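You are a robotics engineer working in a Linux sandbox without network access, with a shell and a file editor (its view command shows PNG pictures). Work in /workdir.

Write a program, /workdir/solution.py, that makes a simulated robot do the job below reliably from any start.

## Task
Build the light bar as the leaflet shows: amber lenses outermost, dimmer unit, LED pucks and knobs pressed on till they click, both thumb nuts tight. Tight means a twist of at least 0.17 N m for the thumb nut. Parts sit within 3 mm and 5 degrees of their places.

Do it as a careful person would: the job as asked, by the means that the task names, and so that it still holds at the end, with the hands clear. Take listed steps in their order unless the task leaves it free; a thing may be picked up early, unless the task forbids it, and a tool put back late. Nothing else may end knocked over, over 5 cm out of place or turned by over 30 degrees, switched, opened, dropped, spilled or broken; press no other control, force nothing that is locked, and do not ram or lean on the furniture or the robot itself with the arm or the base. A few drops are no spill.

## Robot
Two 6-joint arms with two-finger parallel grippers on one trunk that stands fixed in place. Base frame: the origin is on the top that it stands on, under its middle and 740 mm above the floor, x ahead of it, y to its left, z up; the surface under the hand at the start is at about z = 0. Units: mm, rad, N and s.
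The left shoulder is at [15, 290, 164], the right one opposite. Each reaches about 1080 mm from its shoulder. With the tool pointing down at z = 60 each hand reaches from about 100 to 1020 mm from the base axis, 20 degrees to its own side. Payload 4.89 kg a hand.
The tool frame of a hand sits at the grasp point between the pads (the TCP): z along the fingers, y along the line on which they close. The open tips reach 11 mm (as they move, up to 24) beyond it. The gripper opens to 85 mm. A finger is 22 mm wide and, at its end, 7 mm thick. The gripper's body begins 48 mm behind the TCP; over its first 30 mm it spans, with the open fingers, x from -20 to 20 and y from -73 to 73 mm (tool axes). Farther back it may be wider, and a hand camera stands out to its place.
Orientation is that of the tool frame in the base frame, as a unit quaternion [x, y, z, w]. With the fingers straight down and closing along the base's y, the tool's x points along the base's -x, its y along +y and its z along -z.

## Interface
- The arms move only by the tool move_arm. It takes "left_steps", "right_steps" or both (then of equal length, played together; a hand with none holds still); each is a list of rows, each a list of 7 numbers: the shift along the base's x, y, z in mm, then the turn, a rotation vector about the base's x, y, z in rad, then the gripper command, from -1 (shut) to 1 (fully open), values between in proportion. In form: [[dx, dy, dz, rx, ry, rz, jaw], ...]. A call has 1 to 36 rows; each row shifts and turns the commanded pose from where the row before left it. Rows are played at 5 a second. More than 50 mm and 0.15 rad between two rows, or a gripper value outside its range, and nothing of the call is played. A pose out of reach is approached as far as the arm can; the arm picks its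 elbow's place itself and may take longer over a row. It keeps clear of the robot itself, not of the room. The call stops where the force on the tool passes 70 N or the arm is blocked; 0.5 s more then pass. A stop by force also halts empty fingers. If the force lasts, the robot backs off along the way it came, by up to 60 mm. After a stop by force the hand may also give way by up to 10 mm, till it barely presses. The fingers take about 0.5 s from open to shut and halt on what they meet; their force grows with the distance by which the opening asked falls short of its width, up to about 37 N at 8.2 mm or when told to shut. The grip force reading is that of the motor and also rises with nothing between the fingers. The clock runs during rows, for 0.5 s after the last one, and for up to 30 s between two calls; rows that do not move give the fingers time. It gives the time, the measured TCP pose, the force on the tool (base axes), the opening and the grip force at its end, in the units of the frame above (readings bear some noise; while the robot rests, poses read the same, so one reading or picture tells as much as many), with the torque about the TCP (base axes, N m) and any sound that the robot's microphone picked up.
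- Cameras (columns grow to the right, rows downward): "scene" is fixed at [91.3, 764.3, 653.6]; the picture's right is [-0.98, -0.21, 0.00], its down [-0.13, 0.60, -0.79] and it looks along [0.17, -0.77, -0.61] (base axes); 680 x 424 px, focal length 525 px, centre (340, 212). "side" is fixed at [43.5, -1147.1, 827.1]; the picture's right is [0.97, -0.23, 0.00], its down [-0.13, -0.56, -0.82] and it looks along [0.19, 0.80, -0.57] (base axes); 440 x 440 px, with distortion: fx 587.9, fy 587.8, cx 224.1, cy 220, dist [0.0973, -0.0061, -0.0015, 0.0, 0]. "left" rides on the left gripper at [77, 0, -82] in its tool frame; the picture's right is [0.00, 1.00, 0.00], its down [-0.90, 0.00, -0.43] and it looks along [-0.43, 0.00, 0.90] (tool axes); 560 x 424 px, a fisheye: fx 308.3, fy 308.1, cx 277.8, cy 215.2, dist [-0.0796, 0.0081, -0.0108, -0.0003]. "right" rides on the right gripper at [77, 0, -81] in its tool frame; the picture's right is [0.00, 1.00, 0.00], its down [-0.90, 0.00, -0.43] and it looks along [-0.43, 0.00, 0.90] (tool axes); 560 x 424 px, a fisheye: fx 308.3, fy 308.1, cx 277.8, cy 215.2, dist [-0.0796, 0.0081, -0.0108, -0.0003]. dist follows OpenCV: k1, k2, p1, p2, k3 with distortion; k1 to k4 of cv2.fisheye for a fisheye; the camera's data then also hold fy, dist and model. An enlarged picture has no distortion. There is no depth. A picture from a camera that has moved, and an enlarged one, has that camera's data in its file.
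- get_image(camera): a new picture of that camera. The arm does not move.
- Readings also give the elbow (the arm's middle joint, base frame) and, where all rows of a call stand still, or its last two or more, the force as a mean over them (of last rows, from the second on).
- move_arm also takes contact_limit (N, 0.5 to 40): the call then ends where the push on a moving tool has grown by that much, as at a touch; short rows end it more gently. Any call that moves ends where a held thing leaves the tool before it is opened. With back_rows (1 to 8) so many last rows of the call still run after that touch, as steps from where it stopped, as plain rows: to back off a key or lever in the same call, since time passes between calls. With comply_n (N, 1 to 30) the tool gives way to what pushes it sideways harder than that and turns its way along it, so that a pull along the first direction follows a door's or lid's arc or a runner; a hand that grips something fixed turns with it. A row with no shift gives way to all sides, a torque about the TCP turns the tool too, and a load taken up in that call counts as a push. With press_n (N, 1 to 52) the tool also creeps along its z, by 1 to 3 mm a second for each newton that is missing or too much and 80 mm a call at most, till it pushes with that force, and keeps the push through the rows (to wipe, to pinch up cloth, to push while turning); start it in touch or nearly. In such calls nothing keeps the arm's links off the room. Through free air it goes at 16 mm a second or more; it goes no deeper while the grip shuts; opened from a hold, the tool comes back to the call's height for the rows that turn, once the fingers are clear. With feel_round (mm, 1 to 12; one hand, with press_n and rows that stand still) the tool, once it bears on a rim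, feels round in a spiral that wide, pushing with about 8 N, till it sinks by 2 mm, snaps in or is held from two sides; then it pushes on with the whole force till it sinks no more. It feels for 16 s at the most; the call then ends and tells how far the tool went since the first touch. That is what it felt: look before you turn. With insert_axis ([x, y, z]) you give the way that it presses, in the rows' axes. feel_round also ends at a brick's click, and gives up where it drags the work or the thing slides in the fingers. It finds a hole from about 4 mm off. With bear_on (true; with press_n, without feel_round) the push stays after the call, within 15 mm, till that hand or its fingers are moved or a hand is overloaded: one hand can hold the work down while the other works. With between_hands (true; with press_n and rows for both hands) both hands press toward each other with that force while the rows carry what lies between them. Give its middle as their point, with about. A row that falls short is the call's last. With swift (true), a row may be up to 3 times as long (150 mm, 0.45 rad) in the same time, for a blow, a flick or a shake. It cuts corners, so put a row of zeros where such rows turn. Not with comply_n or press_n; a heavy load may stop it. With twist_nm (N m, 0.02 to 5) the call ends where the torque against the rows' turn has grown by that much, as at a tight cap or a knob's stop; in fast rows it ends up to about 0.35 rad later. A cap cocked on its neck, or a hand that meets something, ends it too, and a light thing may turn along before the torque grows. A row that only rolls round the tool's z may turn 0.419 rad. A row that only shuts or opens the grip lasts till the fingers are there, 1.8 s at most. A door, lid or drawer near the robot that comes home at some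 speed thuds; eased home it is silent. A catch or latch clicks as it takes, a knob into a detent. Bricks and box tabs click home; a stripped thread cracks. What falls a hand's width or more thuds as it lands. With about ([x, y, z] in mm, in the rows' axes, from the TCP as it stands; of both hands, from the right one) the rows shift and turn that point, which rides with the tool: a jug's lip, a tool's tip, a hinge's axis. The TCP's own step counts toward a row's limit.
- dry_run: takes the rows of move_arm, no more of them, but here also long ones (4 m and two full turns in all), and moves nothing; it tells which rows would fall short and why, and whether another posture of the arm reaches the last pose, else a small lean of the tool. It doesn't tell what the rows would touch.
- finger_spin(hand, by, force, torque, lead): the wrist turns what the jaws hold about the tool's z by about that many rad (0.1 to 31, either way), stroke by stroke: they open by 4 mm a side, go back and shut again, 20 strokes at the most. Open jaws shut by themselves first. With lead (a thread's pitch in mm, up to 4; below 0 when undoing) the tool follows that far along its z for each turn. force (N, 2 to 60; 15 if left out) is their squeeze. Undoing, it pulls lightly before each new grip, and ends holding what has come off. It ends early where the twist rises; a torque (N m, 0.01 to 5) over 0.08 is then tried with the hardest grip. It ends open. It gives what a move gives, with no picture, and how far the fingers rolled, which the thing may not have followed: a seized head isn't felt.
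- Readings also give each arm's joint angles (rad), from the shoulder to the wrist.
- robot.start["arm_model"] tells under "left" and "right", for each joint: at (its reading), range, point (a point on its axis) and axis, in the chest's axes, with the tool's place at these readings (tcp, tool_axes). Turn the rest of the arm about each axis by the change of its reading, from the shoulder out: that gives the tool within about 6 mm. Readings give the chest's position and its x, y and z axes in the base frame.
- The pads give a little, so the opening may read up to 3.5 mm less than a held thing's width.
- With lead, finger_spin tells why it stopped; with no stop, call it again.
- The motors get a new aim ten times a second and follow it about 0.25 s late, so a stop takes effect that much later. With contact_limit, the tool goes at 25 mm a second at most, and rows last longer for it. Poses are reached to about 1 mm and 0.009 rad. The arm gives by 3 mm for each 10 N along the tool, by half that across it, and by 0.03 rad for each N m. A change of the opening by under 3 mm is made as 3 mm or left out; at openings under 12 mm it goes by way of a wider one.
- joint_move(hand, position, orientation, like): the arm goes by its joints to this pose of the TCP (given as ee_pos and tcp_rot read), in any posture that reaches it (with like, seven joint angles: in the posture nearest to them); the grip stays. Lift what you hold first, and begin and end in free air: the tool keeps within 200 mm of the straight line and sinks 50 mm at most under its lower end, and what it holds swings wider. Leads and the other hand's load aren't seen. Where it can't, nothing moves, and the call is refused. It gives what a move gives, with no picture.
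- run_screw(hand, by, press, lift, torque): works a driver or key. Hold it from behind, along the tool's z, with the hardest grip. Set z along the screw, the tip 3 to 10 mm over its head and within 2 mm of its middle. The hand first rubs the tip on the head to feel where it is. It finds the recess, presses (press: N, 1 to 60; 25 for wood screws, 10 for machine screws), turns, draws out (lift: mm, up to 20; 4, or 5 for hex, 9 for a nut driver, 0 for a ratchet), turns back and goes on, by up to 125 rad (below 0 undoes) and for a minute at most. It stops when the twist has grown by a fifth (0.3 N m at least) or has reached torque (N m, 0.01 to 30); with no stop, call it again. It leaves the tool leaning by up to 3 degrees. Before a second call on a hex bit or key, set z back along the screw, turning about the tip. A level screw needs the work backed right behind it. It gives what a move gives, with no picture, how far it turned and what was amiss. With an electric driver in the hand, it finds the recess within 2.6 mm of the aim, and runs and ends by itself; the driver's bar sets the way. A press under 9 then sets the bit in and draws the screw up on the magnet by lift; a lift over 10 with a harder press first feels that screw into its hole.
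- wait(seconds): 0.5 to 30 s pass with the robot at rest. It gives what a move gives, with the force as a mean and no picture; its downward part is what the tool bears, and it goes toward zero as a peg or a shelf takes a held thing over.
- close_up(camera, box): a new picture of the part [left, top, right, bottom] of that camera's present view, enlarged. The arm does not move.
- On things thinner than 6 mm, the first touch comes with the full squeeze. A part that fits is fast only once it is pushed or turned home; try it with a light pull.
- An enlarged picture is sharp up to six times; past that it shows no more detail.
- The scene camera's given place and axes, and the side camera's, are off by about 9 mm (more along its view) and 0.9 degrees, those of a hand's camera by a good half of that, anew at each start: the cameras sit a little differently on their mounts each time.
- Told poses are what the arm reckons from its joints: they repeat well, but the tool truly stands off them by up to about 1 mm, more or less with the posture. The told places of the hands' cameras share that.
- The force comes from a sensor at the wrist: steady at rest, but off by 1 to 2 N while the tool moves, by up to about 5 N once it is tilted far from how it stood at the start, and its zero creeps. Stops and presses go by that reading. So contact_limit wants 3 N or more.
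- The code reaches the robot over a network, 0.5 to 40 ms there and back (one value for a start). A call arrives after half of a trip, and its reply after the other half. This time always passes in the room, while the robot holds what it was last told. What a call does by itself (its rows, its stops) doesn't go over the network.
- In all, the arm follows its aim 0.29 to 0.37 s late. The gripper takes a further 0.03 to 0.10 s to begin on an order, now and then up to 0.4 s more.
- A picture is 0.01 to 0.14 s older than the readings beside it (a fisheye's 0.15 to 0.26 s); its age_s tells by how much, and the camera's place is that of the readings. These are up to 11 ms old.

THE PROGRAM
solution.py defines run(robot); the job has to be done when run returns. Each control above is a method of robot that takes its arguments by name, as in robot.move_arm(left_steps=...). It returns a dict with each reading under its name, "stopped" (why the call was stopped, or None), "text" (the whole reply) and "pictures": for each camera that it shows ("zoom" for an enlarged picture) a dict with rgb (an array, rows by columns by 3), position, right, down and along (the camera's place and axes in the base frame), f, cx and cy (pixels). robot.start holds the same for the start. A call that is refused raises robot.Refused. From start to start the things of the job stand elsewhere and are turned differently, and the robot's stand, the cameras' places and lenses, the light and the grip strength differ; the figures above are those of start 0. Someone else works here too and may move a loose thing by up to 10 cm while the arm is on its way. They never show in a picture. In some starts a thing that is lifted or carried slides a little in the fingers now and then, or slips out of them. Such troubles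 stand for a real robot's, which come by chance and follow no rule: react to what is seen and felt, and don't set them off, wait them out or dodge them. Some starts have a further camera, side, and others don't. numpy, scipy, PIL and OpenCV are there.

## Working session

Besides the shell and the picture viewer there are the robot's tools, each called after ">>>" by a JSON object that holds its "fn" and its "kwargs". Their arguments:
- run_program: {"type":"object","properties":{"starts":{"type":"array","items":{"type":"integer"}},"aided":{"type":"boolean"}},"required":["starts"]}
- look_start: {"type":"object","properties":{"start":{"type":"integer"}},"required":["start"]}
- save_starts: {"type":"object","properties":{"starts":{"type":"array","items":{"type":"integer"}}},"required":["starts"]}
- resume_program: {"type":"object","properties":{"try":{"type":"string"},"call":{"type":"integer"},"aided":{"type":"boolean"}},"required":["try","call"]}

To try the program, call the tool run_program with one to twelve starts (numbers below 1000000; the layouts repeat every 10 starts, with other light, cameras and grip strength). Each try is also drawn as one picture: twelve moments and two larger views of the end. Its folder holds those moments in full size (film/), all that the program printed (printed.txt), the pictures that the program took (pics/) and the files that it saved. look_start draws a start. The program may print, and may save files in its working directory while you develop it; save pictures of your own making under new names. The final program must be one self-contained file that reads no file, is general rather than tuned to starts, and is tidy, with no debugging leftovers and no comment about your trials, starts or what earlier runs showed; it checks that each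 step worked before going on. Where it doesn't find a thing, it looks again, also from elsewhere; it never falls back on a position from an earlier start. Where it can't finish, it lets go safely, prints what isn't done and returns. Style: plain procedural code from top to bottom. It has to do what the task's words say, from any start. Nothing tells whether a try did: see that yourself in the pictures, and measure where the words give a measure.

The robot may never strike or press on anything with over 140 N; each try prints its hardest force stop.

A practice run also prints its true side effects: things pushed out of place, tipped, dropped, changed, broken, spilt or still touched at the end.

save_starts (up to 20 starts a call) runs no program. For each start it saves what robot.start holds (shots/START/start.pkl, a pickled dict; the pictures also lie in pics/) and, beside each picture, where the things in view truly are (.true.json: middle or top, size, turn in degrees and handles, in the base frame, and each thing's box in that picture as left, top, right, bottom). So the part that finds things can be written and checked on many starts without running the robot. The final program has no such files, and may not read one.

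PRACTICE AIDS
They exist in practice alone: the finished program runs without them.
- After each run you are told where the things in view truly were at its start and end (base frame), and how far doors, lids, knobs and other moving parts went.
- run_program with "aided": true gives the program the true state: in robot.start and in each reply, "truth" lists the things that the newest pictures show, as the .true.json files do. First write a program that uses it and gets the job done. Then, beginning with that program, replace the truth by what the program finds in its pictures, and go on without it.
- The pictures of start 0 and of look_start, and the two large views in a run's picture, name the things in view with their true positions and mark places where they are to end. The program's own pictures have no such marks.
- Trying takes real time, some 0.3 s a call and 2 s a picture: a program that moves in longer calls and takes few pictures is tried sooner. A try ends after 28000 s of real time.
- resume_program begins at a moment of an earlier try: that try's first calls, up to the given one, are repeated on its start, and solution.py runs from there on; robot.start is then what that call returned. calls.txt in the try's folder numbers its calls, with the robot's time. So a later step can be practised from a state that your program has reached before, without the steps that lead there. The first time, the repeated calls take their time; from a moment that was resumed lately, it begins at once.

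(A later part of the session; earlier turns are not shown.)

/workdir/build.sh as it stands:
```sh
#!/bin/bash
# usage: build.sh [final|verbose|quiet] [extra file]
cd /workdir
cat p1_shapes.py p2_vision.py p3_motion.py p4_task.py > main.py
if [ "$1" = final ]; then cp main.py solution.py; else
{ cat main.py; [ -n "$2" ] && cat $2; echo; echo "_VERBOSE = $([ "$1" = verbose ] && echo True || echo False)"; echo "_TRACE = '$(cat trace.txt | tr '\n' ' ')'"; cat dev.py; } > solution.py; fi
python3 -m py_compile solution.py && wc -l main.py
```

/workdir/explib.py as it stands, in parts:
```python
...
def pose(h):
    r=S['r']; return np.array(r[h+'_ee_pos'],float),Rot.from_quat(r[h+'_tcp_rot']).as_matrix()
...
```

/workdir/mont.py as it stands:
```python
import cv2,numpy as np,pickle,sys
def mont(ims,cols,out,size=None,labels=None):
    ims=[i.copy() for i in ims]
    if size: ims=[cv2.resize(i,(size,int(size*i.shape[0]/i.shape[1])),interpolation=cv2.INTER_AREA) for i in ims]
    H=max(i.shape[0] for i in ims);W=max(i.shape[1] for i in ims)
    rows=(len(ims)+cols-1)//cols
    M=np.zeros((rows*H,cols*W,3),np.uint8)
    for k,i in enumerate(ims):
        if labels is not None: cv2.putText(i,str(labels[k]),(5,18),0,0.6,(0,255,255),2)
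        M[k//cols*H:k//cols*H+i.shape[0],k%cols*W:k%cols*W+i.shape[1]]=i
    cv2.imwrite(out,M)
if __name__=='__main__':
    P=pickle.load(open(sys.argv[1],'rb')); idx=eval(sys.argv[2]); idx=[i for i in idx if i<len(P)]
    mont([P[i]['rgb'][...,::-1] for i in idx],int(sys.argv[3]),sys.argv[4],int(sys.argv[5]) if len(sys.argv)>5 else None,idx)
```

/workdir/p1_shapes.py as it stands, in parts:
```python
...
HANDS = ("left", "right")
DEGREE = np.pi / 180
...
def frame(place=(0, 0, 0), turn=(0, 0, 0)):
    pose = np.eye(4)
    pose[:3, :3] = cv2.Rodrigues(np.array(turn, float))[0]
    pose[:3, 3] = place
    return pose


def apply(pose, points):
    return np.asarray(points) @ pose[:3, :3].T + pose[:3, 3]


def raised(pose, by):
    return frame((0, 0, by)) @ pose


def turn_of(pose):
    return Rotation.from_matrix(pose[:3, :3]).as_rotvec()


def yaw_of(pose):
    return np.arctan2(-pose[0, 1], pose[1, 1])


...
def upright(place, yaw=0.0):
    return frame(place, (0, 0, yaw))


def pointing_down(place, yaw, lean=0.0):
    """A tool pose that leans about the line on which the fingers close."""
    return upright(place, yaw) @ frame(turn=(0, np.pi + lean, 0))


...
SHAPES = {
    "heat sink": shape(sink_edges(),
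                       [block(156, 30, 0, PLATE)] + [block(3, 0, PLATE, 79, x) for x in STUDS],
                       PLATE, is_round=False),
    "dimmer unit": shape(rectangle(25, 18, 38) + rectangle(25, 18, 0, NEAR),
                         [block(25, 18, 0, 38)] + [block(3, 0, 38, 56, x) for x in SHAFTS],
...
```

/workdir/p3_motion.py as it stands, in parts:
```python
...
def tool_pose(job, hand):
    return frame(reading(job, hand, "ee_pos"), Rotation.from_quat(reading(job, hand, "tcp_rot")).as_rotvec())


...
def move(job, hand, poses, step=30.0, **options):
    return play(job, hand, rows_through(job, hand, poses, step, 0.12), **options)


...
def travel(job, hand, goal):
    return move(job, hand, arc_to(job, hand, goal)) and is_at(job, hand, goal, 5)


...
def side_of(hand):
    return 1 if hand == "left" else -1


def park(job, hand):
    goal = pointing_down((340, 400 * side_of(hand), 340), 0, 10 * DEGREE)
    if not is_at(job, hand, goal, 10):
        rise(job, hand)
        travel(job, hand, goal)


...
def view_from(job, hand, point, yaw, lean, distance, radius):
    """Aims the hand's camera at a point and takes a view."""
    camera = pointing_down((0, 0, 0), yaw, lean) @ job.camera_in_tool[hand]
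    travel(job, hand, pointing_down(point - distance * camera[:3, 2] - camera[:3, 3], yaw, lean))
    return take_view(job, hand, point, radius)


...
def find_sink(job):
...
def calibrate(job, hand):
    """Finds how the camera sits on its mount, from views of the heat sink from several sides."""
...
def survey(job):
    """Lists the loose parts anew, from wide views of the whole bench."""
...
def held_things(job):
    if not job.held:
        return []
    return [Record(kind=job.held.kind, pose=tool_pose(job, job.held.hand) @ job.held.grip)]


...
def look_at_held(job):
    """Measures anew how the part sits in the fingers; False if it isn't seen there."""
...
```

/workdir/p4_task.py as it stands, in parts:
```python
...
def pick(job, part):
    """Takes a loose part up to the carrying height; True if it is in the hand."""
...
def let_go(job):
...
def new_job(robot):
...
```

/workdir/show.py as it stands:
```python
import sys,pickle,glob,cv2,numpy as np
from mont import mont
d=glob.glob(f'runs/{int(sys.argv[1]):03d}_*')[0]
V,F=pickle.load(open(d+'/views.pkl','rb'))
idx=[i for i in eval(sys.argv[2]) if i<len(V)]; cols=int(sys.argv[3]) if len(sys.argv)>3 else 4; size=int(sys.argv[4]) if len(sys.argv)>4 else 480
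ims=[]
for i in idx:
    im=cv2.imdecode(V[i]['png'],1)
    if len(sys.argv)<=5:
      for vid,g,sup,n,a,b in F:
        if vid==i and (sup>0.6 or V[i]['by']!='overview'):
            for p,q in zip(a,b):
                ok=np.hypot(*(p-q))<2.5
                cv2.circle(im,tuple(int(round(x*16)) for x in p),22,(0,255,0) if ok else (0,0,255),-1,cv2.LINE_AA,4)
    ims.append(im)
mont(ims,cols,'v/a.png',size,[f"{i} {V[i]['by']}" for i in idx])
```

```bash
cd /workdir && grep -v -E '^\s+#[0-9]+ t[0-9.]+ move [lr] [0-9]+  .* w [0-9.]+ $' runs/012_start0/printed.txt | cut -c1-230 | head -150
```

```text
#1 t3.9 move l 16  [339.8, 399.9, 339.7] F [0.0, 0.1, 0.2] T [0.01, 0.01, 0.0] w 85.1 
#2 t5.8 move r 6  [340.4, -399.7, 339.8] F [0.4, 0.4, -0.1] T [-0.06, 0.08, 0.01] w 85.1 
> find_sink  #2
< find_sink True 
> calibrate  left #5
  fit v1 heat sink 1 sup 0.98/483 [-1.7   0.96  6.38] [-0.05 -0.06 -0.13] res 0.12
  fit v1 heat sink 1 sup 0.98/481 [ 4.23 -1.02  6.38] [-0.06 -0.06 -0.13] res 0.12
  fit v1 heat sink 1 sup 0.97/482 [-3.67 -4.96  6.38] [-0.02 -0.07 -0.13] res 0.12
  fit v2 heat sink 1 sup 0.99/467 [ 0.12 -2.3   4.75] [-0.86  0.35  0.08] res 0.14
  fit v2 heat sink 1 sup 0.97/468 [ 6.05 -0.34  4.76] [-0.87  0.36  0.08] res 0.14
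  fit v2 heat sink 1 sup 0.98/462 [-1.85  3.62  4.77] [-0.86  0.35  0.08] res 0.14
  fit v3 heat sink 1 sup 1.00/483 [1.19 2.7  5.09] [-0.29 -0.1   0.04] res 0.12
  fit v3 heat sink 1 sup 0.99/486 [7.12 0.73 5.09] [-0.29 -0.1   0.04] res 0.12
  fit v3 heat sink 1 sup 1.00/481 [-0.79 -3.23  5.09] [-0.29 -0.1   0.03] res 0.12
  fit v4 heat sink 1 sup 1.00/453 [0.61 2.56 4.79] [-0.09 -0.3   0.05] res 0.12
  fit v4 heat sink 1 sup 1.00/453 [-5.32  0.58  4.79] [-0.08 -0.3   0.05] res 0.12
  fit v4 heat sink 1 sup 1.00/453 [ 2.58 -3.37  4.79] [-0.08 -0.3   0.05] res 0.12
  fit v5 heat sink 1 sup 0.96/448 [ 0.84 -0.07  6.35] [ 0.28 -0.23 -0.09] res 0.11
  fit v5 heat sink 1 sup 0.96/445 [-5.09  1.89  6.35] [ 0.26 -0.23 -0.1 ] res 0.11
  fit v5 heat sink 1 sup 0.95/452 [-1.14 -6.05  6.35] [ 0.15 -0.23 -0.09] res 0.11
< calibrate True (array([-2.17,  2.41,  5.82]), array([ 1.04, -5.52, -1.8 ]), [225.7, -32.09, 0.4, 82.66, 0.24])
> calibrate  right #20
  fit v6 heat sink 1 sup 1.00/462 [ 0.27  1.45 -9.29] [0.3  0.23 0.5 ] res 0.08
  fit v6 heat sink 1 sup 1.00/468 [-5.65  3.4  -9.29] [0.26 0.23 0.5 ] res 0.07
  fit v6 heat sink 1 sup 1.00/469 [-3.94 -4.28 -9.29] [ 0.26  0.23 -2.93] res 0.08
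  fit v7 heat sink 1 sup 1.00/456 [  1.69   2.96 -11.05] [-0.59  0.06  0.46] res 0.11
  fit v7 heat sink 1 sup 0.99/462 [  7.61   4.95 -11.04] [-0.55  0.09  0.48] res 0.11
  fit v7 heat sink 1 sup 1.00/453 [ -0.28   8.87 -11.04] [-0.61  0.06  0.46] res 0.11
  fit v8 heat sink 1 sup 1.00/478 [  1.82  -0.09 -10.68] [0.25 0.42 0.52] res 0.08
  fit v8 heat sink 1 sup 1.00/464 [  7.77  -2.08 -10.73] [0.23 0.41 0.52] res 0.07
  fit v8 heat sink 1 sup 1.00/478 [ -0.16  -6.01 -10.67] [0.25 0.43 0.52] res 0.08
  fit v9 heat sink 1 sup 1.00/452 [ -0.1   -2.84 -10.28] [0.41 0.17 0.53] res 0.09
  fit v9 heat sink 1 sup 1.00/451 [  1.87  -8.77 -10.29] [0.41 0.17 0.53] res 0.10
  fit v9 heat sink 1 sup 1.00/452 [ -6.03  -4.82 -10.28] [0.41 0.17 0.52] res 0.09
  fit v10 heat sink 1 sup 0.96/452 [ 1.39  0.03 -9.96] [ 0.17 -0.05  0.53] res 0.09
  fit v10 heat sink 1 sup 0.96/452 [-4.53  2.   -9.96] [ 0.17 -0.05  0.53] res 0.09
  fit v10 heat sink 1 sup 0.96/453 [ 3.72  5.76 -9.97] [ 0.2  -0.06 -2.91] res 0.09
< calibrate True (array([ 1.97,  2.55, -9.32]), array([-3.93, -0.48,  4.33]), [226.01, -32.46, -0.42, 82.94, 0.45])
> survey  #36
< survey None [('cover', [355.2, -39.6, -0.8]), ('dimme', [212.6, 344.5, 5.2]), ('refle', [287.8, 354.1, 5.4]), ('refle', [362.6, 290.0, 5.1]), ('refle', [371.3, 217.7, 5.3]), ('refle', [359.1, 361.7, 5.4]), ('LED p', [293.1, 207.
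> install  dimmer unit@0.0 #50
  > pick  dimmer unit[212.61, 344.55, 5.17, 97.16, 0.0] #50
    > plan_grasp  left dimmer unit[212.61, 344.55, 5.17, 97.16, 0.0] #51
    < plan_grasp (-3.14,0.52) 
    > look_at_part  left dimmer unit[212.61, 344.55, 5.17, 97.16, 0.0] #69
      fit v15 dimmer unit 1 sup 1.00/76 [ 0.15  0.02 -0.32] [ 0.02 -0.07  0.25] res 0.06
      fit v15 dimmer unit 1 sup 0.46/76 [-0.27 -0.67 -0.42] [0.01 0.01 0.26] res 0.06
      fit v15 dimmer unit 1 sup 0.51/76 [-0.89 -0.42 -0.18] [ 0.   -0.    0.23] res 0.06
    < look_at_part True 
    #73 t103.8 move l 13 {'contact_limit': 6} [212.9, 339.0, 72.8] F [0.1, 1.5, -0.5] T [-0.18, -0.02, 0.05] w 48.3 
    > align  left [212.16, 338.53, 73.05, -82.59, 150.0] #73
    < align True (array([-0.26, -0.03,  0.35]), array([ 2.46, -0.27, -2.08]))
    #76 t108.6 move l 12 {'contact_limit': 4} [211.8, 338.5, 45.0] F [1.0, 1.7, -0.2] T [-0.21, 0.09, 0.11] w 48.3 
    > look_at_held  #77
      fit v16 dimmer unit 1 sup 1.00/51 [-0.03 -0.09 -0.29] [ 0.04  0.26 -0.33] res 0.09
    < look_at_held True (array([-14.62,   0.17,  38.5 ]), array([29.88, -0.  ]))
  < pick True 
  > lower_onto_seat  dimmer unit@0.0 #81
    > plan_placing  dimmer unit@0.0 #81
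    < plan_placing 0.00 
    > look_at_bar  left [225.84, -32.37, 23.58] #83
      fit v17 heat sink 1 sup 1.00/118 [-0.26  0.42  0.75] [ 0.28  0.09 -0.29] res 0.09
    < look_at_bar v17 [225.71, -31.92, 0.33, 82.65, 0.32]
    > look_at_held  #85
      fit v18 dimmer unit 1 sup 0.94/52 [-0.23  0.15 -0.04] [0.13 0.12 0.02] res 0.08
    < look_at_held True (array([-14.4 ,   0.36,  38.67]), array([29.76, -0.13]))
    #89 t124.5 move l 13 {'contact_limit': 6} [224.4, -38.6, 73.6] F [0.4, 1.1, -0.9] T [-0.14, 0.0, 0.04] w 36.1 
    > look_at_held  #89
      fit v19 dimmer unit 1 sup 0.90/52 [0.15 0.14 0.83] [ 0.13 -3.14  0.09] res 0.12
    < look_at_held True (array([-15.1 ,   0.56,  37.27]), array([32.9 , -0.27]))
    > align  left [224.26, -39.41, 71.83, -97.23, 147.1] #91
    < align True (array([ 0.34,  0.51, -0.23]), array([-3.8 ,  5.07, -0.82]))
    #97 t132.2 move l 13 {'contact_limit': 4} [224.4, -39.4, 66.9] F [0.9, 1.1, 0.2] T [-0.15, 0.06, 0.08] w 36.1 stopped in row 9 (left hand): the force on the tool changed by as much as was asked; the commanded pose now lies on 
  < lower_onto_seat 3.07 
  > press_home  left dimmer unit@0.0 #100
    #104 t141.5 move l 6 {'contact_limit': 6} [225.7, -32.1, 97.3] F [0.4, -0.2, -0.6] T [0.02, 0.05, 0.01] w 14.1 
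    > align  left [225.58, -31.95, 96.33, -97.35, 180.0] #104
    < align True (array([ 0.22, -0.15, -0.13]), array([ 1.32, -1.5 ,  0.96]))
    #108 t147.1 move l 13 {'contact_limit': 4} [225.6, -32.2, 87.4] F [0.0, -0.3, 1.0] T [0.02, 0.01, 0.02] w 14.1 stopped in row 12 (left hand): the force on the tool changed by as much as was asked; the commanded pose now lies o
    #109 t150.1 move l 12 {'press_n': 34} [226.0, -31.9, 86.1] F [-4.7, 7.6, 34.6] T [0.32, 0.25, -0.01] w 14.8 heard: snap
  < press_home False 
  > inspect  left dimmer unit@0.0 #111
    > look_at_bar  left [225.58, -31.95, 43.33] (dimmer unit[225.58, -31.95, 24.33, 82.65, 0.0]) #112
      fit v20 heat sink 1 sup 1.00/282 [0.13 0.34 0.28] [-0.08  0.02 -0.02] res 0.10
    < look_at_bar v20 [225.82, -31.63, 0.61, 82.63, 0.29]
    fit v20 dimmer unit 1 sup 0.96/94 [0.14 0.27 0.1 ] [ 0.25 -0.02 -0.07] res 0.06
  < inspect True 
< install True 
> install  LED puck@104.0 #114
  > pick  LED puck[293.14, 207.02, 4.42, 90.0, 0.0] #114
    > plan_grasp  left LED puck[293.14, 207.02, 4.42, 90.0, 0.0] #114
    < plan_grasp (-2.36,0.00) 
    > look_at_part  left LED puck[293.14, 207.02, 4.42, 90.0, 0.0] #116
      fit v21 LED puck 1 sup 1.00/89 [0.66 0.44 0.91] [-0.27  0.06  0.  ] res 0.14
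    < look_at_part True 
    #120 t164.2 move l 16 {'contact_limit': 6} [293.3, 206.6, 44.0] F [0.4, 0.4, -0.1] T [-0.07, 0.05, 0.01] w 38.4 
    > align  left [292.7, 206.87, 43.96, -45.0, 180.0] #120
    < align True (array([ 0.5 , -0.47,  0.04]), array([2.61, 1.08, 3.97]))
    #126 t170.5 move l 6 {'contact_limit': 4} [292.3, 206.8, 31.0] F [-0.2, 0.4, -0.2] T [-0.07, -0.03, 0.01] w 38.4 
  < pick False 
  > survey  #130
  < survey None [('cover', [355.2, -40.0, -0.8]), ('refle', [371.2, 218.1, 5.4]), ('refle', [287.7, 354.4, 5.3]), ('refle', [362.7, 290.4, 5.1]), ('refle', [359.2, 361.9, 5.4]), ('LED p', [216.3, 267.2, 4.7]), ('LED p', [224.8, 20
  > pick  LED puck[216.29, 267.17, 4.7, 90.0, 0.0] #143
    > plan_grasp  left LED puck[216.29, 267.17, 4.7, 90.0, 0.0] #144
    < plan_grasp (-2.09,0.13) 
    > look_at_part  left LED puck[216.29, 267.17, 4.7, 90.0, 0.0] #156
      fit v26 LED puck 1 sup 1.00/88 [0.17 0.58 0.73] [-0.27  0.01 -0.  ] res 0.13
    < look_at_part True 
    #160 t217.5 move l 16 {'contact_limit': 6} [217.1, 266.3, 45.2] F [0.4, 0.8, -0.5] T [-0.12, 0.05, 0.02] w 38.0 
    > align  left [216.96, 266.23, 45.29, -30.0, 172.5] #160
    < align True (array([ 0.34,  0.07, -0.09]), array([ 0.98,  3.49, -1.29]))
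    #162 t220.3 move l 6 {'contact_limit': 4} [216.4, 266.1, 32.1] F [0.1, 0.6, 0.1] T [-0.08, 0.03, 0.02] w 38.0 
    > look_at_held  #163
      fit v27 LED puck 1 sup 0.96/79 [-0.1  -0.21 -0.37] [ 0.14 -0.37 -0.  ] res 0.30
    < look_at_held True (array([-2.34,  0.31, 27.16]), array([ 7.6 , -0.18]))
  < pick True 
  > lower_onto_seat  LED puck@104.0 #167
    > plan_placing  LED puck@104.0 #167
    < plan_placing -0.79 
    > look_at_bar  left [239.04, 71.51, 24.67] #169
      fit v28 heat sink 2 sup 0.83/151 [-0.23  0.04 -0.15] [-0.11  0.17  0.01] res 0.09
    < look_at_bar v28 [225.53, -31.64, 0.7, 82.64, 0.16]
    > look_at_held  #171
      fit v29 LED puck 1 sup 0.96/79 [-0.25  0.15 -0.01] [ 0.15 -0.08  0.  ] res 0.22
    < look_at_held True (array([-2.1 ,  0.48, 27.2 ]), array([ 7.68, -0.33]))
    #175 t235.2 move l 13 {'contact_limit': 6} [238.2, 70.9, 59.7] F [-0.3, 0.9, -0.1] T [-0.13, -0.05, 0.02] w 25.5 
    > look_at_held  #175
      fit v30 LED puck 1 sup 0.91/79 [ 0.13 -0.13 -0.11] [0.02 0.06 0.  ] res 0.30
    < look_at_held True (array([-2.23,  0.36, 27.29]), array([ 7.62, -0.35]))
    > align  left [238.8, 70.13, 58.87, -82.44, 172.37] #177
    < align True (array([-0.3 , -0.13, -0.27]), array([-5.08,  1.65,  1.88]))
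    #179 t239.5 move l 12 {'contact_limit': 4} [238.7, 69.9, 53.6] F [0.6, 0.5, 0.7] T [-0.08, 0.06, 0.04] w 25.5 stopped in row 9 (left hand): the force on the tool changed by as much as was asked; the commanded pose now lies on 
  < lower_onto_seat 1.73 
  > press_home  left LED puck@104.0 #182
    #186 t250.1 move l 11 {'contact_limit': 6} [239.0, 72.1, 69.3] F [0.4, 0.1, 0.3] T [-0.01, 0.05, 0.01] w 0.0 
    > align  left [238.81, 71.55, 68.02, -97.36, 180.0] #186
    < align True (array([-0.41, -0.55,  0.08]), array([ 1.14, -4.33, -3.15]))
    #192 t257.1 move l 14 {'contact_limit': 4} [239.4, 71.0, 61.4] F [0.0, -0.4, 0.6] T [0.04, -0.01, 0.01] w 0.0 stopped in row 11 (left hand): the force on the tool changed by as much as was asked; the commanded pose now lies on
    #193 t260.2 move l 12 {'press_n': 34} [239.5, 71.2, 60.2] F [-6.5, 7.0, 34.8] T [0.16, 0.19, 0.02] w 0.0 heard: snap
  < press_home False 
  > inspect  left LED puck@104.0 #195
    > look_at_bar  left [238.81, 71.55, 29.52] (LED puck[238.81, 71.55, 24.52, 82.64, 0.0]) #196
      fit v31 heat sink 2 sup 0.84/275 [-0.17  0.17 -0.25] [-0.11 -0.26  0.03] res 0.13
    < look_at_bar v31 [225.54, -31.53, 0.59, 82.67, 0.43]
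    fit v31 LED puck 1 sup 0.91/88 [-0.06  0.03  0.71] [-0.21  0.43 -0.  ] res 0.19
  < inspect True 
< install True 
> install  LED puck@56.0 #198
  > pick  LED puck[224.82, 203.21, 4.39, 90.0, 0.0] #198
    > plan_grasp  left LED puck[224.82, 203.21, 4.39, 90.0, 0.0] #198
```

View /workdir/runs/012_start0/film.png

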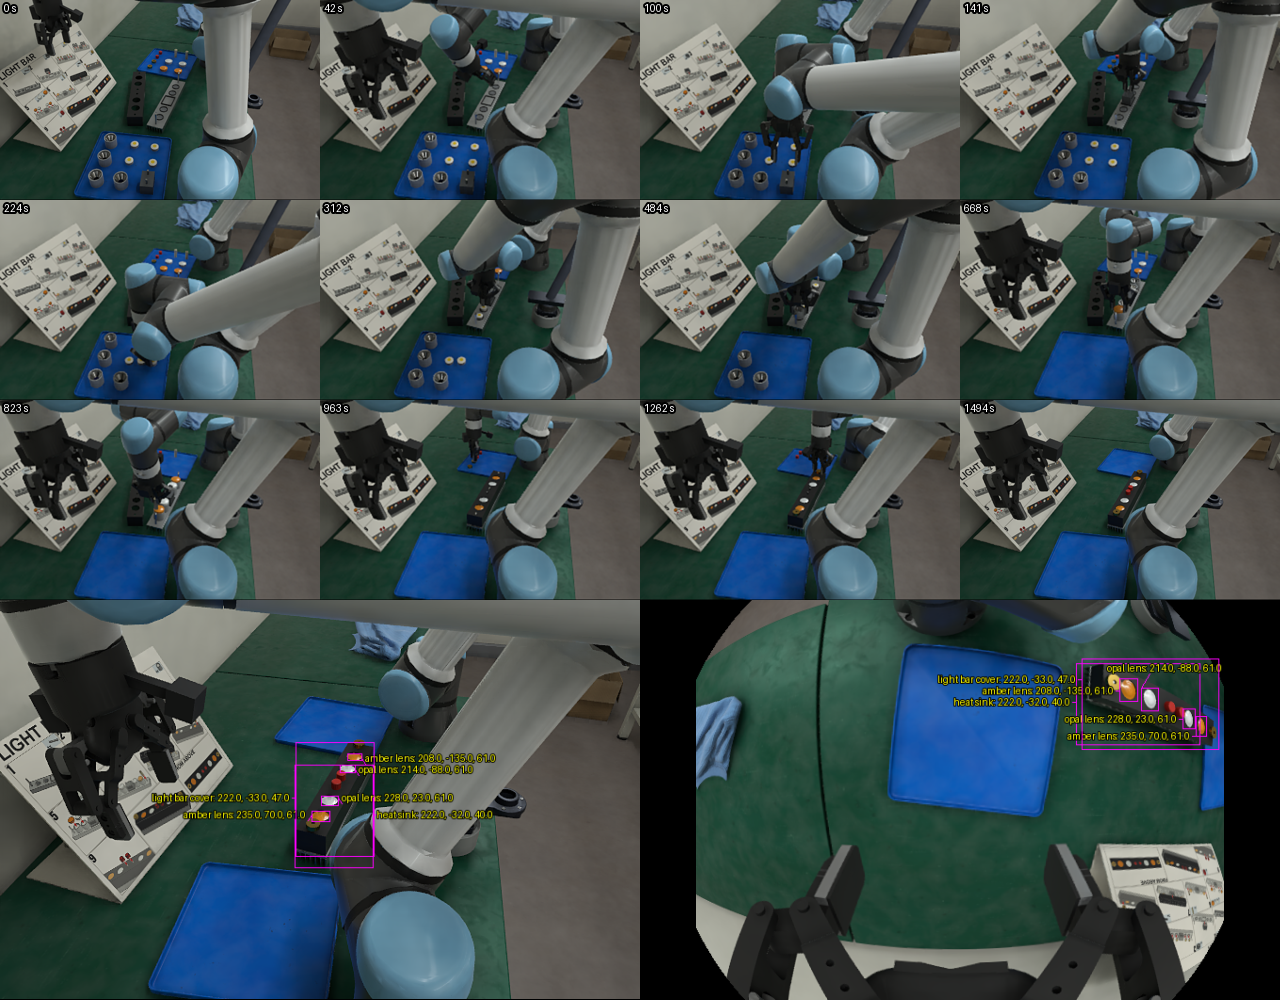

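```bash
cd /workdir && f=runs/012_start0/printed.txt; grep -E '#12[5-9] ' $f | cut -c1-200; grep -E '^> install|< pick False|< lower_onto|heard|< look_at_(held|bar|part) (False|None)|press_n' $f | cut -c1-130 | sed 's/^ *//' | awk '{printf "%s%s", (/^> install/?"\n":" | "), $0}' | sed "s/{'press_n': 34}//; s/< lower_onto_seat/h/" | cut -c1-220; echo; grep -E ' fing ' $f | cut -c1-420
```

```text
      #125 t168.6 move l 1  [293.2, 206.4, 44.0] F [-0.2, -0.2, 0.1] T [0.0, -0.03, 0.01] w 38.4 
    #126 t170.5 move l 6 {'contact_limit': 4} [292.3, 206.8, 31.0] F [-0.2, 0.4, -0.2] T [-0.07, -0.03, 0.01] w 38.4 
    #127 t171.9 move l 3  [292.3, 206.8, 31.0] F [-0.1, 0.5, -0.3] T [-0.09, -0.02, 0.01] w 0.0 
    #128 t173.6 move l 3  [292.3, 206.8, 31.0] F [-0.1, 0.4, -0.1] T [-0.08, -0.02, 0.01] w 38.0 
    #129 t174.9 move l 3  [292.4, 206.8, 36.8] F [0.1, 0.1, -0.5] T [-0.02, 0.01, 0.0] w 38.0 

> install  dimmer unit@0.0 #50 | h 3.07  | #109 t150.1 move l 12  [226.0, -31.9, 86.1] F [-4.7, 7.6, 34.6] T [0.32, 0.25, -0.01] w 14.8 heard: snap
> install  LED puck@104.0 #114 | < pick False  | h 1.73  | #193 t260.2 move l 12  [239.5, 71.2, 60.2] F [-6.5, 7.0, 34.8] T [0.16, 0.19, 0.02] w 0.0 heard: snap
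> install  LED puck@56.0 #198 | h 1.69  | #243 t320.1 move l 12  [233.0, 24.4, 60.4] F [-5.6, 7.5, 33.7] T [0.17, 0.23, -0.07] w 0.0 heard: snap
> install  LED puck@-56.0 #248 | h 1.91  | #286 t378.1 move l 12  [218.6, -87.3, 60.2] F [-4.6, 8.6, 33.2] T [0.2, 0.17, 0.11] w 0.0 heard: snap
> install  LED puck@-104.0 #291 | h 2.13  | #358 t444.2 move l 12  [212.6, -135.1, 60.2] F [-4.1, 8.7, 32.3] T [0.27, 0.13, -0.02] w 0.0 heard: snap
> install  reflector cup@104.0 #363 | h -0.20 
> install  reflector cup@56.0 #398 | h -0.28 
> install  reflector cup@-56.0 #453 | h 0.12 
> install  reflector cup@-104.0 #488 | h 0.15 
> install  amber lens@104.0 #524 | h -0.19 
> install  amber lens@-104.0 #560 | h -0.12 
> install  opal lens@56.0 #616 | h -0.75 
> install  opal lens@-56.0 #671 | h -0.34 
> install  spacer sleeve@141.0 #744 | h 0.05 
> install  spacer sleeve@-141.0 #842 | h 2.33 
> install  cover@0.0 #902 | h 3.67  | < look_at_bar None [227.06, -32.47, -0.78, 83.1, 0.88]
> install  thumb nut@141.0 #940 | h 6.95 
> install  thumb nut@-141.0 #979 | h 9.12 
> install  knob@15.0 #1022 | h 2.75  | #1061 t1421.3 move r 12  [225.2, -18.3, 109.4] F [-3.4, -6.5, 33.0] T [-0.12, -0.01, 0.08] w 0.0 heard: snap
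> install  knob@-15.0 #1066 | h 8.99  | #1113 t1482.6 move r 12  [220.9, -47.6, 109.3] F [-2.6, -6.4, 33.8] T [-0.13, 0.1, 0.02] w 0.0 heard: snap

    #970 t1051.4 fing r 0 {'by': 31, 'force': 20, 'torque': 0.25, 'lead': 1.0} [242.8, 108.7, 101.4] F [0.3, -1.0, -1.8] T [0.16, 0.05, 0.0] w 35.3 fingers rolled: 18.85|strokes: 7
    #971 t1112.9 fing r 0 {'by': 31, 'force': 20, 'torque': 0.25, 'lead': 1.0} [241.9, 108.2, 100.2] F [-0.3, -1.1, -1.6] T [0.17, -0.03, -0.01] w 34.6 fingers rolled: 15.708|strokes: 6
    #972 t1144.4 fing r 0 {'by': 31, 'force': 20, 'torque': 0.25, 'lead': 1.0} [241.5, 108.4, 99.7] F [-0.2, -1.0, -2.0] T [0.17, -0.03, 0.0] w 34.6 fingers rolled: 3.508|strokes: 4|stopped: the twist at the wrist rose to the torque asked for
    #973 t1156.2 fing r 0 {'by': 31, 'force': 20, 'torque': 0.25, 'lead': 1.0} [241.5, 108.6, 99.7] F [0.0, -0.6, -1.9] T [0.09, 0.0, -0.01] w 34.6 fingers rolled: 0.0|strokes: 2|stopped: the twist at the wrist rose to the torque asked for
    #1013 t1261.8 fing r 0 {'by': 31, 'force': 20, 'torque': 0.25, 'lead': 1.0} [207.8, -171.5, 100.3] F [-0.5, -0.6, -2.0] T [0.11, -0.07, -0.01] w 35.3 fingers rolled: 19.024|strokes: 7
    #1014 t1321.5 fing r 0 {'by': 31, 'force': 20, 'torque': 0.25, 'lead': 1.0} [205.8, -171.6, 98.7] F [-0.2, -0.2, -1.9] T [0.04, -0.01, 0.0] w 34.6 fingers rolled: 15.708|strokes: 6
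    #1015 t1354.4 fing r 0 {'by': 31, 'force': 20, 'torque': 0.25, 'lead': 1.0} [205.6, -172.1, 97.6] F [-0.8, -0.4, -1.4] T [0.05, -0.1, -0.01] w 34.6 fingers rolled: 3.508|strokes: 4|stopped: the twist at the wrist rose to the torque asked for
    #1016 t1365.7 fing r 0 {'by': 31, 'force': 20, 'torque': 0.25, 'lead': 1.0} [205.7, -172.1, 97.5] F [-0.6, -0.5, -1.7] T [0.07, -0.08, -0.01] w 34.6 fingers rolled: 0.0|strokes: 2|stopped: the twist at the wrist rose to the torque asked for
```

```bash
cd /workdir && f=runs/012_start0/printed.txt; awk '/^> install/{printf "\n%s %s:", $3,$4} /fit v/ && !/heat sink/ && /sup (0.[6-9]|1)/{s=$0; sub(/.*fit /,"",s); sub(/ [a-zA-Z ]+ 1 sup/,"",s); sub(/ res.*/,"",s); gsub(/ +/," ",s); printf " | %s", s}' $f | sed 's/\[ /[/g; s/ \]/]/g' | cut -c1-330; echo; grep -E '< look_at_bar' $f | awk '{print $4,$5,$6,$7,$8}' | awk 'NR%3==1' | tr '\n' ' '
```

```text
dimmer unit@0.0: | v15 1.00/76 [0.15 0.02 -0.32] [0.02 -0.07 0.25] | v16 1.00/51 [-0.03 -0.09 -0.29] [0.04 0.26 -0.33] | v18 0.94/52 [-0.23 0.15 -0.04] [0.13 0.12 0.02] | v19 0.90/52 [0.15 0.14 0.83] [0.13 -3.14 0.09] | v20 0.96/94 [0.14 0.27 0.1] [0.25 -0.02 -0.07]
LED puck@104.0: | v21 1.00/89 [0.66 0.44 0.91] [-0.27 0.06 0.] | v26 1.00/88 [0.17 0.58 0.73] [-0.27 0.01 -0.] | v27 0.96/79 [-0.1 -0.21 -0.37] [0.14 -0.37 -0.] | v29 0.96/79 [-0.25 0.15 -0.01] [0.15 -0.08 0.] | v30 0.91/79 [0.13 -0.13 -0.11] [0.02 0.06 0.] | v31 0.91/88 [-0.06 0.03 0.71] [-0.21 0.43 -0.]
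LED puck@56.0: | v32 1.00/89 [0.57 0.4 1.07] [-0.28 0.09 0.] | v33 0.91/80 [0.05 -0.46 -0.37] [0.1 -0.53 0.] | v35 0.93/80 [-0.14 0.18 0.02] [-0. 0.24 -0.] | v36 0.94/80 [0.02 0.21 -0.05] [0.11 -0.02 0.] | v37 0.94/88 [-0.42 -0.04 -0.02] [-0.61 0.97 -0.]
LED puck@-56.0: | v38 1.00/88 [0.13 0.49 0.66] [-0.32 -0.03 0.] | v39 0.97/79 [0.22 0.24 -0.53] [-0.01 -0.45 0.] | v41 0.90/79 [-0.29 0.13 0.38] [0.06 0.03 0.] | v42 0.89/79 [-0.27 -0.02 0.11] [-0.06 0.11 0.] | v43 0.91/89 [-0.43 -0.03 -0.01] [-0.57 0.94 0.]
LED puck@-104.0: | v44 1.00/88 [0.5 0.16 1.] [-0.23 0.05 0.] | v45 0.96/79 [-0. 0.06 -0.5] [0.19 -0.25 0.] | v47 0.96/79 [-0.31 0.39 -0.23] [0.02 -0.09 -0.] | v48 0.82/80 [0.09 0.12 0.44] [0.06 0.05 -0.] | v49 0.92/89 [-0.33 -0.03 0.14] [-0.38 0.77 0.]
reflector cup@104.0: | v50 0.98/100 [0.05 -0.65 -0.37] [-0. 0.01 -0.] | v51 0.96/90 [0.07 1.12 -0.3] [0.04 0.05 -0.] | v53 0.88/90 [-0.12 0.1 -0.53] [0.01 0.01 0.] | v54 0.76/90 [-0.08 -0.41 0.48] [-0.03 0.03 -0.] | v55 0.80/98 [-0.29 -0.84 -0.05] [-0.13 0.13 -0.]
reflector cup@56.0: | v56 0.98/98 [0.31 -0.49 -0.61] [-0. 0.06 0.] | v57 0.98/90 [-0.2 -0.16 -0.25] [-0.12 0.05 0.] | v59 0.94/90 [-0.57 0.62 -0.17] [0.12 0.12 -0.] | v60 0.83/92 [0.08 -0.08 -0.07] [-0.01 -0.04 0.] | v61 0.85/99 [-0.07 0.12 0.37] [-0.12 0.11 -0.]
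reflector cup@-56.0: | v62 0.99/100 [-0.2 -0.64 -0.49] [-0.03 0.02 -0.] | v63 0.97/90 [-0.08 0.74 0.04] [0.19 0.16 0.] | v65 0.89/90 [-0.05 -0.31 -0.12] [0. 0.03 0.] | v66 0.69/90 [-0.2 -0.07 0.25] [0.02 -0.1 0.] | v67 0.85/98 [-0.54 0.05 -0.32] [-0.09 0.18 0.]
reflector cup@-104.0: | v68 0.96/100 [0.03 -0.54 -0.46] [0. 0.02 0.] | v69 0.96/94 [-0.09 -0.88 -0.54] [-0.04 -0.01 -0.] | v71 0.92/91 [-0.18 0.37 0.23] [0.16 -0.01 -0.] | v72 0.82/91 [0.24 0.03 -0.08] [-0.06 0.01 -0.] | v73 0.91/92 [-0.01 -0.4 0.] [-0.04 0.12 0.]
amber lens@104.0: | v74 1.00/76 [-0.12 0.16 0.78] [0.12 0.16 0.] | v75 0.87/69 [0.3 0.01 -0.05] [0.01 0.25 -0.] | v77 0.90/69 [-0.26 0.3 0.12] [-0.03 -0.07 -0.] | v78 0.91/67 [0.2 0.14 -0.27] [-0.05 0.01 0.] | v79 0.79/77 [0.09 -0.38 -0.62] [0.24 0.26 -0.]
amber lens@-104.0: | v80 0.97/76 [-0.13 -0. 1.18] [0.09 0.14 -0.] | v81 0.84/69 [0.36 -0.36 -0.09] [-0.01 0.31 0.] | v83 0.74/70 [-0.08 0.46 -0.24] [-0.09 -0.1 -0.] | v84 0.77/70 [-0. -0.22 0.07] [0.1 -0.09 -0.] | v85 0.80/76 [0.49 0.21 -0.25] [-0.04 0.49 0.]
opal lens@56.0: | v86 0.97/76 [-0.09 0.3 1.02] [0.07 0.07 -0.] | v87 0.93/68 [0.09 -0.43 -0.52] [-0.5 0.1 0.] | v89 0.85/68 [-0.15 0.27 0.] [-0.05 -0.04 0.] | v90 0.87/68 [-0.28 0.04 0.07] [-0.12 0.07 0.] | v91 0.83/76 [-0.23 -0.03 -0.96] [0.27 0.14 -0.]
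opal lens@-56.0: | v92 0.97/74 [-0.22 0.13 1.22] [-0. 0.01 -0.] | v93 0.91/68 [-0.17 -0.22 -0.54] [0.01 0.07 0.] | v95 0.81/68 [-0.38 0.14 0.15] [-0.03 0.09 0.] | v96 0.84/68 [-0.14 0.32 -0.01] [-0. -0.08 0.] | v97 0.95/74 [0.04 -0.41 -0.63] [0.25 0.05 -0.]
spacer sleeve@141.0: | v98 1.00/66 [0.11 0.17 1.01] [-0. 0. -0.] | v99 0.66/58 [-0.18 -0.69 -0.5] [-0.56 0.03 0.] | v101 0.84/58 [-0.95 -0. -0.14] [0.23 0.18 0.] | v102 0.86/57 [0.16 -0.11 -0.13] [-0.02 0.12 0.] | v103 1.00/43 [-0.19 0.05 0.15] [-0.15 -0.04 -0.]
spacer sleeve@-141.0: | v104 1.00/67 [0.11 0.06 0.77] [-0.03 0.07 -0.] | v105 0.85/55 [-0.03 -0.54 -0.06] [-0.37 -0.14 0.] | v107 0.78/54 [-0.87 0.23 1.04] [0.09 -0.26 -0.] | v108 0.68/56 [-0.56 -0.03 -0.08] [-0.04 0.07 -0.] | v109 0.98/49 [0.45 0.41 0.61] [-0.1 0.04 -0.]
cover@0.0 #902: | v110 1.00/379 [0.62 -0.17 -0.13] [-0.13 0.24 0.] | v110 1.00/379 [-1.13 -6.06 -0.13] [-0.13 0.24 1.91] | v111 0.80/169 [0.89 -0.17 0.09] [-0.31 0.47 0.04] | v113 0.69/169 [0.02 -0.23 0.14] [0.03 -0.2 0.01] | v114 0.74/174 [0.11 0.3 0.19] [-0.02 0.04 -0.01]
thumb nut@141.0: | v116 0.98/62 [-0.44 0.75 2.63] [-0.06 -0.01 0.] | v117 1.00/54 [-0.11 -0.64 0.63] [-0.59 0.04 -0.] | v119 0.96/55 [-0.16 -0.04 -0.71] [-0.42 -0.05 0.] | v120 0.96/55 [0.2 0.35 0.11] [-0.23 -0. 0.] | v121 0.94/62 [0.65 0.61 4.29] [-0.37 -0.38 0.]
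thumb nut@-141.0: | v122 1.00/62 [-0.38 0.85 2.69] [-0.1 -0.01 0.] | v123 1.00/52 [-0.21 -0.36 0.78] [-0.55 0.25 -0.] | v125 0.98/54 [0.12 -0.03 -0.91] [-0.44 -0.59 0.] | v126 0.98/54 [0.04 0.02 0.06] [-0.32 -0.01 -0.] | v127 0.94/62 [0.28 0.44 4.34] [-0.7 0.02 0.]
knob@15.0 #1022: | v128 0.92/49 [0.02 0.33 1.28] [0.44 0.18 0.] | v129 0.97/40 [-0.49 -0.22 0.07] [-0.21 1.42 0.] | v131 0.90/42 [-0.06 0.19 -0.71] [-0.13 0.13 0.] | v132 0.97/40 [-0.26 0.01 -0.03] [-0.16 0.07 -0.] | v133 0.86/49 [-0.89 -0.29 4.92] [-0.66 -6.65 -0.]
knob@-15.0 #1066: | v134 0.98/49 [0.19 0.32 1.43] [0.46 0.04 -0.] | v135 0.98/41 [-0.34 -0.63 -0.13] [-0.01 0.87 0.] | v137 0.90/40 [-0.29 0.41 -1.17] [-0.08 0.3 -0.] | v138 0.92/39 [-0.11 -0.4 0.77] [-0.07 -0.16 0.] | v139 0.88/49 [-0.68 -0.38 4.59] [-0.53 -6.69 -0.]

[225.71, -31.92, 0.33, 82.65, 0.32] [225.54, -31.53, 0.59, 82.67, 0.43] [226.18, -31.72, 0.69, 82.59, 0.5] [226.11, -31.69, 0.66, 82.63, 0.5] [225.34, -31.35, 0.28, 82.59, 0.66] [226.15, -31.76, 0.79, 82.64, 0.5] [226.79, -31.8, -0.48, 83.0, 0.14] [226.61, -32.19, -0.13, 83.25, 0.78] [226.9, -32.31, 0.08, 83.22, 0.96] [226.97, -32.22, -0.06, 83.13, 0.25] [227.06, -32.47, -0.78, 83.1, 0.88] [225.65, -33.26, 0.38, 83.48, 0.75] [223.16, -34.45, -0.34, 82.63, 1.16] [223.28, -34.67, -0.56, 82.65, 1.15] 
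```

```bash
cd /workdir && python3 show.py 12 "[19,30,54,78,108,114,120,132,115,118,121,130]" 4 480 raw
```

```text
(no output)
```

View /workdir/v/a.png

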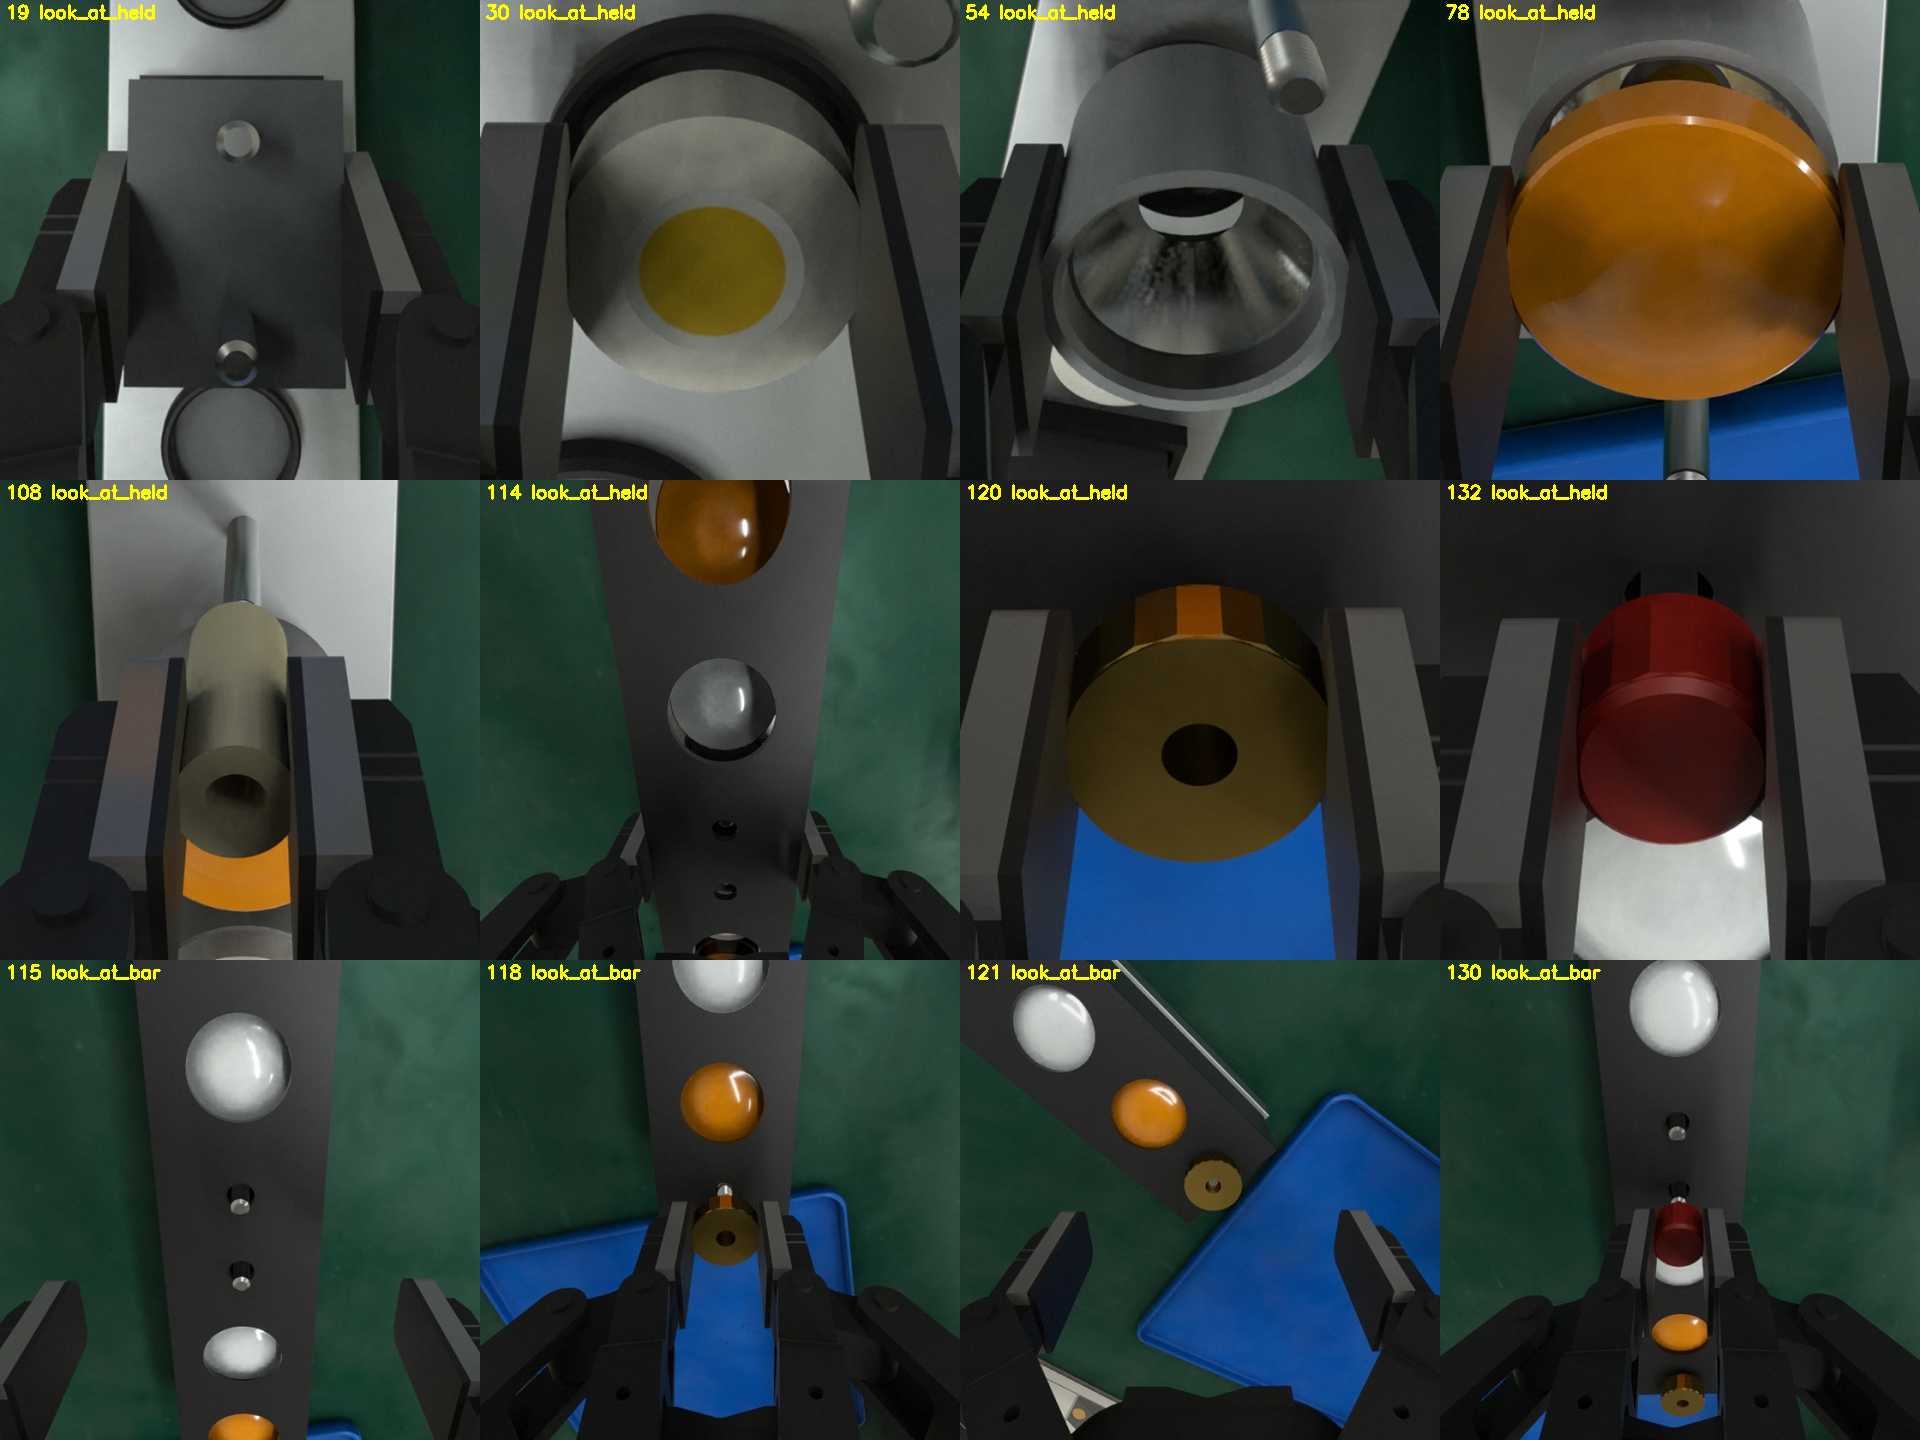

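```bash
cd /workdir && cat > x1.py <<'EOF'

def run(robot):
    job = new_job(robot)
    for hand in HANDS: park(job, hand)
    find_sink(job); [calibrate(job, h) for h in HANDS]; survey(job)
    for kind in ("thumb nut", "knob", "opal lens", "spacer sleeve", "LED puck", "reflector cup", "dimmer unit"):
        part = max([t for t in job.loose if t.kind == kind], key=lambda t: t.pose[0, 3])
        if not pick(job, part): continue
        hand = job.held.hand; other = HANDS[hand == "left"]; s = side_of(hand)
        back = tool_pose(job, hand)
        travel(job, hand, upright((300, 60 * s, 260), -np.pi / 2 * s - yaw_of(part.pose @ inv(job.held.grip))) @ frame(turn=turn_of(part.pose)) @ inv(job.held.grip))
        look_at_held(job)
        p = apply(held_things(job)[0].pose, (0, 0, SHAPES[kind].face / 2))
        for lean in (-64.5, -85):
            travel(job, other, pointing_down((300, -230 * s, 300), np.pi / 2 * s, 0))
            view_from(job, other, p, np.pi / 2 * s, lean * DEGREE, 190, 25)
        travel(job, other, pointing_down((300, -230 * s, 300), np.pi / 2 * s, 0))
        park(job, other)
        travel(job, hand, back)
        move(job, hand, [raised(part.pose @ inv(job.held.grip), -2)], 3, contact_limit=4)
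        let_go(job)
EOF
./build.sh verbose x1.py
```

```text
883 main.py
```

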